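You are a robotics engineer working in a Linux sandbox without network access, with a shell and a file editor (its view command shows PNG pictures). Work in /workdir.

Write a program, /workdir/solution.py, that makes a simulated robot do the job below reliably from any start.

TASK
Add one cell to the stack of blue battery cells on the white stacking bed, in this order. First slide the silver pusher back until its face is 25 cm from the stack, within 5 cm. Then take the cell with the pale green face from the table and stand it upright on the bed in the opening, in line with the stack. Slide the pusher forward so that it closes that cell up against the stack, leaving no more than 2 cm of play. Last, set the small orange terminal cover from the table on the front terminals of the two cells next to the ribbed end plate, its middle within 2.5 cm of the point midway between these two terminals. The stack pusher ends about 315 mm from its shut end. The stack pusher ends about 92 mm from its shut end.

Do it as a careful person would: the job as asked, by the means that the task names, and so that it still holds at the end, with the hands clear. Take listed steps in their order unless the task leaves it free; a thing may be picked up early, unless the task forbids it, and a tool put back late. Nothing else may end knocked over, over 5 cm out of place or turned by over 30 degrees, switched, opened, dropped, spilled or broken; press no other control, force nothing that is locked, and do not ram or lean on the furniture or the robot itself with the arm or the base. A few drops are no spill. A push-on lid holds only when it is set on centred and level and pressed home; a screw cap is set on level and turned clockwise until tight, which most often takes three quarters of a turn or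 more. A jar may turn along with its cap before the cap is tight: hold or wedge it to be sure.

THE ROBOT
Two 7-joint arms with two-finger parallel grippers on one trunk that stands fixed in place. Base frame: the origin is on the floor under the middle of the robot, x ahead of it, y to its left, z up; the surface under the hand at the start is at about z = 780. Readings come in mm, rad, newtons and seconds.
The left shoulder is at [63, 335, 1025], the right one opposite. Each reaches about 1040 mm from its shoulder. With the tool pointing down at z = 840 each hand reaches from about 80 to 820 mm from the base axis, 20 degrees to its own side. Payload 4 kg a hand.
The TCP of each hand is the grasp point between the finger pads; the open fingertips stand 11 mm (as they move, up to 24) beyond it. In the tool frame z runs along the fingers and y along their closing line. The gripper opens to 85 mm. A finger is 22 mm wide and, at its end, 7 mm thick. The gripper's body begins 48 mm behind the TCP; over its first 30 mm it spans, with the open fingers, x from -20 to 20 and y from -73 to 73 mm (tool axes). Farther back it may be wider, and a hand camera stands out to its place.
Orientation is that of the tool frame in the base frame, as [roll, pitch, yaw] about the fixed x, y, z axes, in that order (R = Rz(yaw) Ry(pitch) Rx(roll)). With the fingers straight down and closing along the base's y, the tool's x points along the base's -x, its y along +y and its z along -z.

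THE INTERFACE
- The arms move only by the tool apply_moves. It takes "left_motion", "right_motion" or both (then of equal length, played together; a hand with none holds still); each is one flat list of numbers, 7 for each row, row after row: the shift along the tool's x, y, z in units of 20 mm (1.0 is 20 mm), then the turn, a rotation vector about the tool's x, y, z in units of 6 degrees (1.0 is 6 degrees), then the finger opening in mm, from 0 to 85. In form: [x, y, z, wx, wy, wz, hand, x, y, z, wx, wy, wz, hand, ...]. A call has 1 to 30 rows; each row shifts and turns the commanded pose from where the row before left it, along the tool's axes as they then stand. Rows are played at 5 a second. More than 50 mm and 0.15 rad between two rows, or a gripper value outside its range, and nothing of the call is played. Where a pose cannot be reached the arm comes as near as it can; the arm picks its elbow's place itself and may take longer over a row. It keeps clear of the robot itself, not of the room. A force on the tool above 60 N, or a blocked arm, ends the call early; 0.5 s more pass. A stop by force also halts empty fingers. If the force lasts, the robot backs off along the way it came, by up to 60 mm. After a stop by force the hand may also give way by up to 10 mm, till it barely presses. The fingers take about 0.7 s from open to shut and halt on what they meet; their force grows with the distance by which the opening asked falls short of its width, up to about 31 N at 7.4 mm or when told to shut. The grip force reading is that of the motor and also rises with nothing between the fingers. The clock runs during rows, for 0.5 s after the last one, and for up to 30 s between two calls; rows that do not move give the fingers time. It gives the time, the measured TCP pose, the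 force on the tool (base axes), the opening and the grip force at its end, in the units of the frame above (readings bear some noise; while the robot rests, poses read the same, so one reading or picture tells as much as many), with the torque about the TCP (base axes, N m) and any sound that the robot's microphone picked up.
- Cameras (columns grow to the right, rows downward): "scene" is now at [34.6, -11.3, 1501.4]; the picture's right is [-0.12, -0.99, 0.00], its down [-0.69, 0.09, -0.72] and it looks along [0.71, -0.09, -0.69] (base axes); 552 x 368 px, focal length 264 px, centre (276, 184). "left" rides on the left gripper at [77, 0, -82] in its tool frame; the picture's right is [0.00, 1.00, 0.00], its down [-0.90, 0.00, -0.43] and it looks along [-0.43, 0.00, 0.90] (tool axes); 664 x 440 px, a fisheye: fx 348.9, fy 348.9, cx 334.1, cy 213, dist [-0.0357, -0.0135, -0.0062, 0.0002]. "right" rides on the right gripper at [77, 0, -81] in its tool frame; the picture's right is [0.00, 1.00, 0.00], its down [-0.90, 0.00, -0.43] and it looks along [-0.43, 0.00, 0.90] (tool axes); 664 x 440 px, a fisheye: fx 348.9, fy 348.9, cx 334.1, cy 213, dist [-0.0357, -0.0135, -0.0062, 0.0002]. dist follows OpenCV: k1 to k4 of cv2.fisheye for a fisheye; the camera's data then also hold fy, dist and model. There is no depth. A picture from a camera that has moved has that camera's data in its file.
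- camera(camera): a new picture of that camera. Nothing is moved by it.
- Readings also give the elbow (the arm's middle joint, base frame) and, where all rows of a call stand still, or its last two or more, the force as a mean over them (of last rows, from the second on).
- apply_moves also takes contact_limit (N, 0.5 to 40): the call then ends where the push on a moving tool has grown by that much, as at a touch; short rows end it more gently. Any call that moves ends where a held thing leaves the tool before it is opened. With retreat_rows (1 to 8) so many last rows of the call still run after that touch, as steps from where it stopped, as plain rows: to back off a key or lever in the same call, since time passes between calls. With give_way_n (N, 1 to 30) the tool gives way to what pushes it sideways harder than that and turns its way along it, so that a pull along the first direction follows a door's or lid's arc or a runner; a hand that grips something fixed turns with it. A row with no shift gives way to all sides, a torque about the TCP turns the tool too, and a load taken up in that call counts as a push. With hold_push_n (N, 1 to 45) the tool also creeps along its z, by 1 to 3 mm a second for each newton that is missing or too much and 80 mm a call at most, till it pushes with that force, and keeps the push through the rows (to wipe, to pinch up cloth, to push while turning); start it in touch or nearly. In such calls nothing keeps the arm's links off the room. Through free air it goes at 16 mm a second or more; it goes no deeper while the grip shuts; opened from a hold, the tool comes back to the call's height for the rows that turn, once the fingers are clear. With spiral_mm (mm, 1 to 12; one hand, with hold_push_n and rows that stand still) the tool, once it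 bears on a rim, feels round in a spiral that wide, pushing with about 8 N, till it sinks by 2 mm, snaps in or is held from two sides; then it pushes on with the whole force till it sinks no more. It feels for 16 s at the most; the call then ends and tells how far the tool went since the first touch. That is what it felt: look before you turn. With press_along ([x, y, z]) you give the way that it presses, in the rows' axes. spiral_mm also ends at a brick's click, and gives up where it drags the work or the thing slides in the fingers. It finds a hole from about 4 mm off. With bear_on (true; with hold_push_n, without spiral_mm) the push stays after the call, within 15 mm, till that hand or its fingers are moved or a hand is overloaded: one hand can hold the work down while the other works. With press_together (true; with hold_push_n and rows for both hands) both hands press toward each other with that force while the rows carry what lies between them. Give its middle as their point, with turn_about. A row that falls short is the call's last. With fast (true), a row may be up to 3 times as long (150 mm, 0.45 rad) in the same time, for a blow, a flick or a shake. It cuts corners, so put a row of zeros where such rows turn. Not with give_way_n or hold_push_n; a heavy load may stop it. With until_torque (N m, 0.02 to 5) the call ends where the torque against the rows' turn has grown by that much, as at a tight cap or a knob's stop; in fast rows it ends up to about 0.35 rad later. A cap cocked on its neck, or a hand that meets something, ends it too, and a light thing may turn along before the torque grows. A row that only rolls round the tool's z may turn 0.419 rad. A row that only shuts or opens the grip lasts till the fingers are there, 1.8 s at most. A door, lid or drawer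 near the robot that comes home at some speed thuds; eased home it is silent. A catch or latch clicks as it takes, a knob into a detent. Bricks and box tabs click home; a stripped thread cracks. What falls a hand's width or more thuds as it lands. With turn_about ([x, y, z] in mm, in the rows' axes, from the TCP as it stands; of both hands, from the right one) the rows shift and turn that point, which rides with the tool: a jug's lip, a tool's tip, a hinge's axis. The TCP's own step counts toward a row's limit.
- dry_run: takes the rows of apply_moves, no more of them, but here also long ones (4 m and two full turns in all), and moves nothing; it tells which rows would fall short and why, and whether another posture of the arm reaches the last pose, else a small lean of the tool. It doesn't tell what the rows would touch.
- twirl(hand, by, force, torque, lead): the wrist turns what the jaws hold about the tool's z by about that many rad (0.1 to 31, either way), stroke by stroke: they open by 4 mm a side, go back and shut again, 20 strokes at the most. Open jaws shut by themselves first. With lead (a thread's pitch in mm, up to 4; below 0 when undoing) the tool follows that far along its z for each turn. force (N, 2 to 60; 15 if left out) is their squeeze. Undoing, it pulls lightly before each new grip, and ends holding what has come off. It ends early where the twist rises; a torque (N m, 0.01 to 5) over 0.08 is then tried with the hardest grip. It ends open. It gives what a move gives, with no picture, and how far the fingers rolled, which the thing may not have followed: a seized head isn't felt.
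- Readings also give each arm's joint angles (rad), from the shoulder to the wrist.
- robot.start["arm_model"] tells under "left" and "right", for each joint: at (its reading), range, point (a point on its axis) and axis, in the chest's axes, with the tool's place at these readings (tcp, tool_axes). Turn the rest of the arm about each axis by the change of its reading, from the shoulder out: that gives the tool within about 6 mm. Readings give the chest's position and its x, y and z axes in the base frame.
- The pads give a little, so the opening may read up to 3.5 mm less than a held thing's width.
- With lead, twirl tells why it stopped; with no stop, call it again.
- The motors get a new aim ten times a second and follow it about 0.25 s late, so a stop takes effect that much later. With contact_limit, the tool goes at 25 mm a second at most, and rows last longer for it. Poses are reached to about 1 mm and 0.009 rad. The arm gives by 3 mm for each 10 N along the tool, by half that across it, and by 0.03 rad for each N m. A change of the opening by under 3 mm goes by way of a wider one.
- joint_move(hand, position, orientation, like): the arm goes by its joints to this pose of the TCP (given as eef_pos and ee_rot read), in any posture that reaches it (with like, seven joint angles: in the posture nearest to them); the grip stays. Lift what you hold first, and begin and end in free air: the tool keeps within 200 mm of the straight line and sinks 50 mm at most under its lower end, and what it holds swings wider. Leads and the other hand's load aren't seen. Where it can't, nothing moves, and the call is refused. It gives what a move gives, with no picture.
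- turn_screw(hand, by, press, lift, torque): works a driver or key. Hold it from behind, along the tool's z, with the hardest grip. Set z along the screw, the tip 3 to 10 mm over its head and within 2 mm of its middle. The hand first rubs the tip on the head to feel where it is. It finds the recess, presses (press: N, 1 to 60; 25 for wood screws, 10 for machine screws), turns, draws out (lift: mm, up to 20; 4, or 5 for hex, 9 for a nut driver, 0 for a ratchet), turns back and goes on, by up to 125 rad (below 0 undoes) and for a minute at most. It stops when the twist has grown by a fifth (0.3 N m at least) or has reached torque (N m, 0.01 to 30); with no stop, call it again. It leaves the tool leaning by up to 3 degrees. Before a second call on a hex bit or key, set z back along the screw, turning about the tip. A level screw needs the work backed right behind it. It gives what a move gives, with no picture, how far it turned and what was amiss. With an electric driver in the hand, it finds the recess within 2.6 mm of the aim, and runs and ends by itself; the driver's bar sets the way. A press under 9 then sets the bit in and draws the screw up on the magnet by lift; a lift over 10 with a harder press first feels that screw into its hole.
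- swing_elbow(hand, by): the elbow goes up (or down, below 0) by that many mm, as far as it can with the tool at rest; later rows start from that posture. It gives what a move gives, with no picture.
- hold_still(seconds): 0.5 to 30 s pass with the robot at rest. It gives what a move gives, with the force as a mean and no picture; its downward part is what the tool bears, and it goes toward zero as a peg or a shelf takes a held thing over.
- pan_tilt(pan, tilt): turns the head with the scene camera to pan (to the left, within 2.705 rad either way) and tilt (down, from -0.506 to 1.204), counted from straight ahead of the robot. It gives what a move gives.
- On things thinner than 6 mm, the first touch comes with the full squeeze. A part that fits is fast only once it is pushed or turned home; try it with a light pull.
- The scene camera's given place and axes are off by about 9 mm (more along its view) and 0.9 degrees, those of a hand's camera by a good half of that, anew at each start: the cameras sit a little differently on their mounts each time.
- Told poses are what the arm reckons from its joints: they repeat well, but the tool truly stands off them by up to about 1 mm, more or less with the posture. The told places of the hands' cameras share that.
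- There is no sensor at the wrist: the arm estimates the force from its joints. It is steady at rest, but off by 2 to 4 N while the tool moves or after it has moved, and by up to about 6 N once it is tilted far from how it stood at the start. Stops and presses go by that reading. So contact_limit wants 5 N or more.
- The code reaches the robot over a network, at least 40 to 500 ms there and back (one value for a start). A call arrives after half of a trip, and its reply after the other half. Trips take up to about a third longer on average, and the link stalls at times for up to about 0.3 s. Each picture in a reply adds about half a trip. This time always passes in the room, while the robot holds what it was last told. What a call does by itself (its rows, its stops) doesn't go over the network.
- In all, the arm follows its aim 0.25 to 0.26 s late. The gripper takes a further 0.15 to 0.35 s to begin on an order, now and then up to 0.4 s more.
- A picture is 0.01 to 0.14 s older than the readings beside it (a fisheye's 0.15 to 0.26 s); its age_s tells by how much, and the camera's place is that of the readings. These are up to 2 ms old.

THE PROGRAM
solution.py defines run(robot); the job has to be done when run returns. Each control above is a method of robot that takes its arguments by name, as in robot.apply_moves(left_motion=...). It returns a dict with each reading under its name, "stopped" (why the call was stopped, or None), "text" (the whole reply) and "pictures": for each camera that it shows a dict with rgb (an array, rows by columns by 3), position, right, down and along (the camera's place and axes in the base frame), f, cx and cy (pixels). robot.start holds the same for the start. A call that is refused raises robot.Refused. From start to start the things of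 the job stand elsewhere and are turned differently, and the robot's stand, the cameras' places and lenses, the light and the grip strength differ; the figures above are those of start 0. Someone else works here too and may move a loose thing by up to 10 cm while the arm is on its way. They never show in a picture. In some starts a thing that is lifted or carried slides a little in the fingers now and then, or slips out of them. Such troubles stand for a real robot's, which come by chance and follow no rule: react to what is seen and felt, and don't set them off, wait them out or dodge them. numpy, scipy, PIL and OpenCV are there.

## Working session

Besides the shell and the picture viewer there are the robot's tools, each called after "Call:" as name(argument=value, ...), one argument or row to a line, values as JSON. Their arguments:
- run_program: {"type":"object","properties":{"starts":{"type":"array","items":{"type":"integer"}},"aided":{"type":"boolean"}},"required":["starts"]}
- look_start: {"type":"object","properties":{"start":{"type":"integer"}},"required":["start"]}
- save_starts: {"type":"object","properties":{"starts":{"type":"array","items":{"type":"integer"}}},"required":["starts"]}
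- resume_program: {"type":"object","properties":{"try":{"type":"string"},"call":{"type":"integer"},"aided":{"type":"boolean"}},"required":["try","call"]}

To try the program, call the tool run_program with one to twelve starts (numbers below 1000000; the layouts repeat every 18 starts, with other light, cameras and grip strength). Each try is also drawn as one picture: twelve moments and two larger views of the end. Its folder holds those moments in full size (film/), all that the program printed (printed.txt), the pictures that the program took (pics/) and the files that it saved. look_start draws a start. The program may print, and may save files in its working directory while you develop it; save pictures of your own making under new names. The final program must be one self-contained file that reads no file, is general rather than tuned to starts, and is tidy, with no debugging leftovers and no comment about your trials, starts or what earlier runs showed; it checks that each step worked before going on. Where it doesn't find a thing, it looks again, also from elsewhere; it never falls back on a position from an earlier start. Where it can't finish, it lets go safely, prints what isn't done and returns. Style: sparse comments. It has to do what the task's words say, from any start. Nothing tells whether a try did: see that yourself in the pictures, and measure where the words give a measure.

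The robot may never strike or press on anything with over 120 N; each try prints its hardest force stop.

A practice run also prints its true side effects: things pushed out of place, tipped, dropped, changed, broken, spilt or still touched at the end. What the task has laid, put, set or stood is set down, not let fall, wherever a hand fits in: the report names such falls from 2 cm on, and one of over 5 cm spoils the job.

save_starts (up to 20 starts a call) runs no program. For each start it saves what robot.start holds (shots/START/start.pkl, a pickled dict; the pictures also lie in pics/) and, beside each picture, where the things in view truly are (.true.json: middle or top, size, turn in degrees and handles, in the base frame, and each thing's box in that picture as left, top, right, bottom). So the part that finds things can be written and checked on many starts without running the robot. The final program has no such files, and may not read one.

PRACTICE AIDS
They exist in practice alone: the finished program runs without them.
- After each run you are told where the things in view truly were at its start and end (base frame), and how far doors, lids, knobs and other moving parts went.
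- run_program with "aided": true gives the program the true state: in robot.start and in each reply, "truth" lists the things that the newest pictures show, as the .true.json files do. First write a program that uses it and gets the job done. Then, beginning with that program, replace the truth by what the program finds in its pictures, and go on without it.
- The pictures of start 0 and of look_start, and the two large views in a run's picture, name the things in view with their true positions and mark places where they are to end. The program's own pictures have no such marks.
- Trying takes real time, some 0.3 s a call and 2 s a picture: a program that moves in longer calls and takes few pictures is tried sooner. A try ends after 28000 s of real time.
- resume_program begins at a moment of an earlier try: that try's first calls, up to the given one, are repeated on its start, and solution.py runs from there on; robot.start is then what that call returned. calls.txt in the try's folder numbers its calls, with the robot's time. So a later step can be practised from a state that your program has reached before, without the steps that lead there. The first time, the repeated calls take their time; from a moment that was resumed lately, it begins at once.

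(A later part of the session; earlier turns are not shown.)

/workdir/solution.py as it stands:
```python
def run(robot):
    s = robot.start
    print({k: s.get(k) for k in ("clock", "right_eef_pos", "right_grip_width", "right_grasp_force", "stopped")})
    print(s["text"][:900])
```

```bash
cd /workdir && cp dev/solution_final_5800b420.py solution.py && md5sum solution.py && python -c "import solution; print(solution.run)" && grep -nE "open\(|imwrite|pickle|truth|DEV" solution.py; for s in 122 125 129 130 131 132; do echo -n "$s: "; awk '{c=substr($4,1,1); if(c=="c") printf "|"; else printf "%s", c}' runs/034_start$s/calls.txt; echo; done; sed -n 584,660p solution.py; sed -n 749,846p solution.py
```

```text
5800b42037d0ccf7a90758fbb7525bf8  solution.py
<function run at 0x7ff6162aa8e0>
122: jdajdaa|daa|daa|daa|daa|daa|daa|daa|daa|adaaaaaaaaaadaa|dadaa|jdada|aaaaaaaaaadaa|daa|daa|aaaaaaaaaaaadaa|daa|dadaa|adaaaaaadaa|aadaa|aaaaadaa|dadaa|ajdaada|aaaadaaaaaadaa|dada
125: jdajdaa|daa|daa|daa|daa|daa|daa|daa|daa|adaaaaaaaaaadaa|dadaa|jdada|aaaaaaaaadaa|daa|daa|aaaaaaaaaaaadaa|daa|dadaa|adaaaaaadaa|aaaaaaaaaaaaadaa|aaaaadaa|dadaa|ajdaada|aaaadaaaaaaadaa|dada
129: jdajdaa|daa|daa|daa|daa|daa|daa|daa|daa|adaaaaaaaaaadaa|dadaa|jdada|aaaaaaaaaadaa|daa|daa|aaaaaaaaaaaadaa|daa|dadaa|adaaaaaadaa|aaaaaaaaaaaaadaa|aaaaadaa|dadaa|ajdaada|aaaadaaaaaaadaa|dada
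130: jdajdaa|daa|daa|daa|daa|daa|daa|daa|daa|adaaaaaaaaaadaa|dadaa|jdada|aaaaaaaaaadaa|daa|daa|aaaaaaaaaaaadaa|daa|dadaa|adaaaaaadaa|aadaa|aaaaadaa|dadaa|ajdaada|aaaadadjdaaaaaadaa|dada
131: jdajdaa|daa|daa|daa|daa|daa|daa|daa|daa|adaaaaaaaaaadaa|dadaa|jdada|aaaaaaaaaadaa|daa|daa|aaaaaaaaaaaadaa|daa|dadaa|adaaaaaadaa|aaaaaaaaaaaaadaa|aaaaadaa|dadaa|ajdaada|aaaadaaaaaaadaa|dada
132: jdajdaa|daa|daa|daa|daa|daa|daa|daa|daa|adaaaaaaaaaadaa|dadaa|jdada|aaaaaaaaaadaa|daa|daa|aaaaaaaaaaaadaa|daa|dadaa|adaaaaaadaa|aaaaaaaaaaaaadaa|aaaaadaa|dadaa|ajdaada|aaaadaaaaaadaa|dada
def take_pusher(hand, station, guess):
    for _ in range(3):
        guess = find_pusher(hand, station, guess)
        p, R = station.at(RIB_U, guess + RIB_BEHIND_FACE, RIB_TOP), leaning(station.yaw, 30)
        hand.grip(50)
        if hand.go(p + 40 * UP, R) and hand.feel(p, R):
            hand.grip(0)
            if 1.5 < hand.width < 10:
                return
        hand.let_go(45)
    raise Failed("the pusher's rib could not be gripped")


def slide_pusher(hand, station, face, within):
    way = station.frame[1]
    hand.draw(way, station.origin @ way + face + RIB_BEHIND_FACE, within)


def open_pusher(hand, station):
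    # The opening and the travel from the shut end are both given; aim between what they call for.
    by_opening = CELL_WIDTH / 2 + OPENING
    by_travel = station.cells[0] + SHUT_FROM_FIRST_CELL + OPEN_TRAVEL
    goal, face = np.clip((by_opening + by_travel) / 2, by_opening - 25, by_opening + 25), 150
    for _ in range(3):
        take_pusher(hand, station, face)
        slide_pusher(hand, station, goal, 2.0)
        hand.ease()
        hand.let_go(40)
        face = find_pusher(hand, station, goal)
        if abs(face - goal) < 15:
            return face
    raise Failed("the pusher would not slide back")


def gap_to_stack(view, station):
    """Gap between the new cell and the stack, by their terminals, or None."""
    gaps = []
    for u in (-TERMINAL_OUT, TERMINAL_OUT):
        v = station.of(find_terminals(view, patch(station.at(u, 50, 0), station.frame, 35, 75)))[:, 1]
        last, new = v[np.abs(v) < 6], v[v > CELL_WIDTH - 6]
        if len(last) and len(new):
            gaps.append(new[0] - last[0] - CELL_WIDTH)
    return np.mean(gaps) if len(gaps) == 2 and np.ptp(gaps) < 5 else None


def close_pusher(hand, watcher, station, face):
    def measure():
        u, v, turn, slant, distance = WATCH
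        gap = watcher.search(lambda view: gap_to_stack(view, station), station.at(u, v, 0), station.yaw + turn,
                             distance, angles=((0, slant), (5, slant + 10), (10, slant - 8)))
        if gap is None:
            raise Failed("the new cell was not seen beside the stack")
        return gap

    # Go as near to the given travel from the shut end as the allowed play lets.
    touching = 1.5 * CELL_WIDTH
    play = np.clip(station.cells[0] + SHUT_FROM_FIRST_CELL + CLOSED_TRAVEL - touching, 1.0, MOST_PLAY - 3)
    for _ in range(3):
        take_pusher(hand, station, face)
        slide_pusher(hand, station, touching + play + 8, 2.0)
        for _ in range(5):
            excess = measure() - play
            if excess < 0.8:
                break
            hand.rest(1)
            slide_pusher(hand, station, station.of(hand.p)[1] - RIB_BEHIND_FACE - min(excess, 15), 0.6)
        hand.ease()
        hand.let_go(40)
        gap = measure()
        if gap < MOST_PLAY - 0.8:
            return
        face = touching + gap
    raise Failed("the pusher did not close the cell up")


# ---------------------------------------------------------------- the cell

def set_down(hand, p, R, spare=12.0):
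    """Lowers what is held until it bears, at about that pose."""
    hand.move((p - spare * UP, R), step=2.5, contact_limit=10)


def carry_to_ledge(hand, station, top, yaw):
    for lean, heading in itertools.product((50, 40, 25), headings(yaw)):
        # The gripper's body must stay above the cell's top.
        depth = min(48 * np.cos(np.radians(lean)) - 20 * np.sin(np.radians(lean)) - 8, 20)
        back = 8 * lean / 50
        p, R = top - back * axes(heading)[0] - depth * UP, leaning(heading, lean)
        goal, Q = station.at(LEDGE_FRONT + 28 - back, SLOT, LEDGE - BED - depth), leaning(station.yaw, lean)
        high = station.origin[2] + 12 + CELL_HEIGHT - depth
        way = [(at_level(p, high), R), (at_level(goal - 110 * station.frame[0], high), Q), (goal + 30 * UP, Q)]
        hand.opening = 65.0
        if not (hand.arm.postures(p, R) and hand.go(p + HOVER * UP, R, afresh=True) and hand.reaches((p, R), *way)):
            continue
        if not sees_terminal(hand, top + TERMINAL_OUT * axes(heading)[0], axes(heading)):
            return False
        if hand.feel(p, R):
            break
    else:
        raise Failed("the cell is out of reach")
    if not hand.shut_on(CELL_WIDTH):
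        return False
    carried = hand.shift(25 * UP, step=6) and hand.move(*way, step=25, turn=5)
    held = abs(hand.width - CELL_WIDTH) < 4
    if held and carried:
        set_down(hand, goal, Q)
    elif held:
        hand.move((at_level(hand.aim[0], high), hand.aim[1]), way[0], (p + 30 * UP, R), step=15, turn=4)
        set_down(hand, p, R)
    hand.let_go()
    return held and carried


def slide_in(hand, station, near, far):
    """By its near end, slides the cell off the ledge, tips its far end on to the bed and lowers it in line."""
    lean, inset, depth = 45, 18.0, 20.0

    def holding(u, w, pitch):
        """Tool pose with the cell's far lower edge at u, w and its near end raised by the pitch."""
        tipped = Rot.from_euler("y", pitch, degrees=True).apply([inset - CELL_LENGTH, 0, CELL_HEIGHT - depth])
        return station.at(*(tipped + [u, SLOT, w])), leaning(station.yaw, lean - pitch)

    yaw, dip = bearing(far - near), np.degrees(np.arcsin((near - far)[2] / (2 * TERMINAL_OUT)))
    frame = Rot.from_euler("yz", [dip, yaw], degrees=True).as_matrix().T
    p, R = near + [TERMINAL_OUT + inset - CELL_LENGTH / 2, 0, -depth] @ frame, leaning(yaw, lean - dip)
    hand.opening = 55.0
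    if not hand.go(p + HOVER * UP, R):
        raise Failed("the cell on the ledge is out of reach")
    if not (sees_terminal(hand, near, frame) and hand.feel(p, R) and hand.shut_on(CELL_WIDTH)):
        return
    # The cell just fits behind the ledge, so it is lowered while bearing lightly on the bed's far stop.
    landing, inside = FAR_RAIL + 14, FAR_STOP + 9
    pitch = np.degrees(np.arcsin((LEDGE - BED) / (landing - LEDGE_BACK)))
    balanced = LEDGE_BACK + CELL_LENGTH / 2
    # While the cell overhangs, the hand holds its near end down on the ledge.
    level = ((balanced - 20, 1), (balanced + 10, 4), (balanced + 35, 10), (landing, 17))
    stages = [([holding(u, LEDGE - press, 0) for u, press in level], 6, 2), ([holding(landing, BED, pitch)], 3, 1),
              ([holding(landing + 20, BED + 2, pitch), holding(inside - 2, BED + 2, pitch)], 8, 2)]
    ahead = [([pose for pose in poses if (pose[0] - p) @ frame[0] > 0], step, turn) for poses, step, turn in stages]
    for poses, step, turn in ahead + [([holding(inside, BED + 2, 1), holding(inside, BED, 0)], 3, 1)]:
        if not hand.move(*poses, step=step, turn=turn):
            break
    seated = holding(CELL_LENGTH / 2, BED, 0)
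    if hand.p[2] < seated[0][2] + 7:
        hand.move(seated, seated, step=3)
    hand.ease()
    hand.let_go()


def stands_in_line(station, near, far):
    (u, v, w), (far_u, far_v, far_w) = station.of(near), station.of(far)
    return abs(u + far_u) / 2 < 8 and abs(v - far_v) < 20 and max(abs(w), abs(far_w)) < 8


def load_cell(hand, helper, station):
    places, likeliest = {"table": None, "ledge": -200, "bed": 0}, "table"
    for _ in range(10):
        for place in sorted(places, key=lambda place: place != likeliest):
            u = places[place]
            found = locate_on_table(hand, station) if u is None else locate_in_opening(hand, station, u)
            if found is not None:
                break
        else:
            raise Failed("the cell was not found")
        if u is not None:
            if stands_in_line(station, *found):
                return
            slide_in(hand, station, *found)
            likeliest = "bed"
        elif found[0][2] > TABLE + CELL_HEIGHT / 2:
            likeliest = "ledge" if carry_to_ledge(hand, station, *found) else "table"
        else:
            stand_up(helper, hand, station, found[0])
            likeliest = "table"
    raise Failed("the cell could not be stood on the bed")
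```

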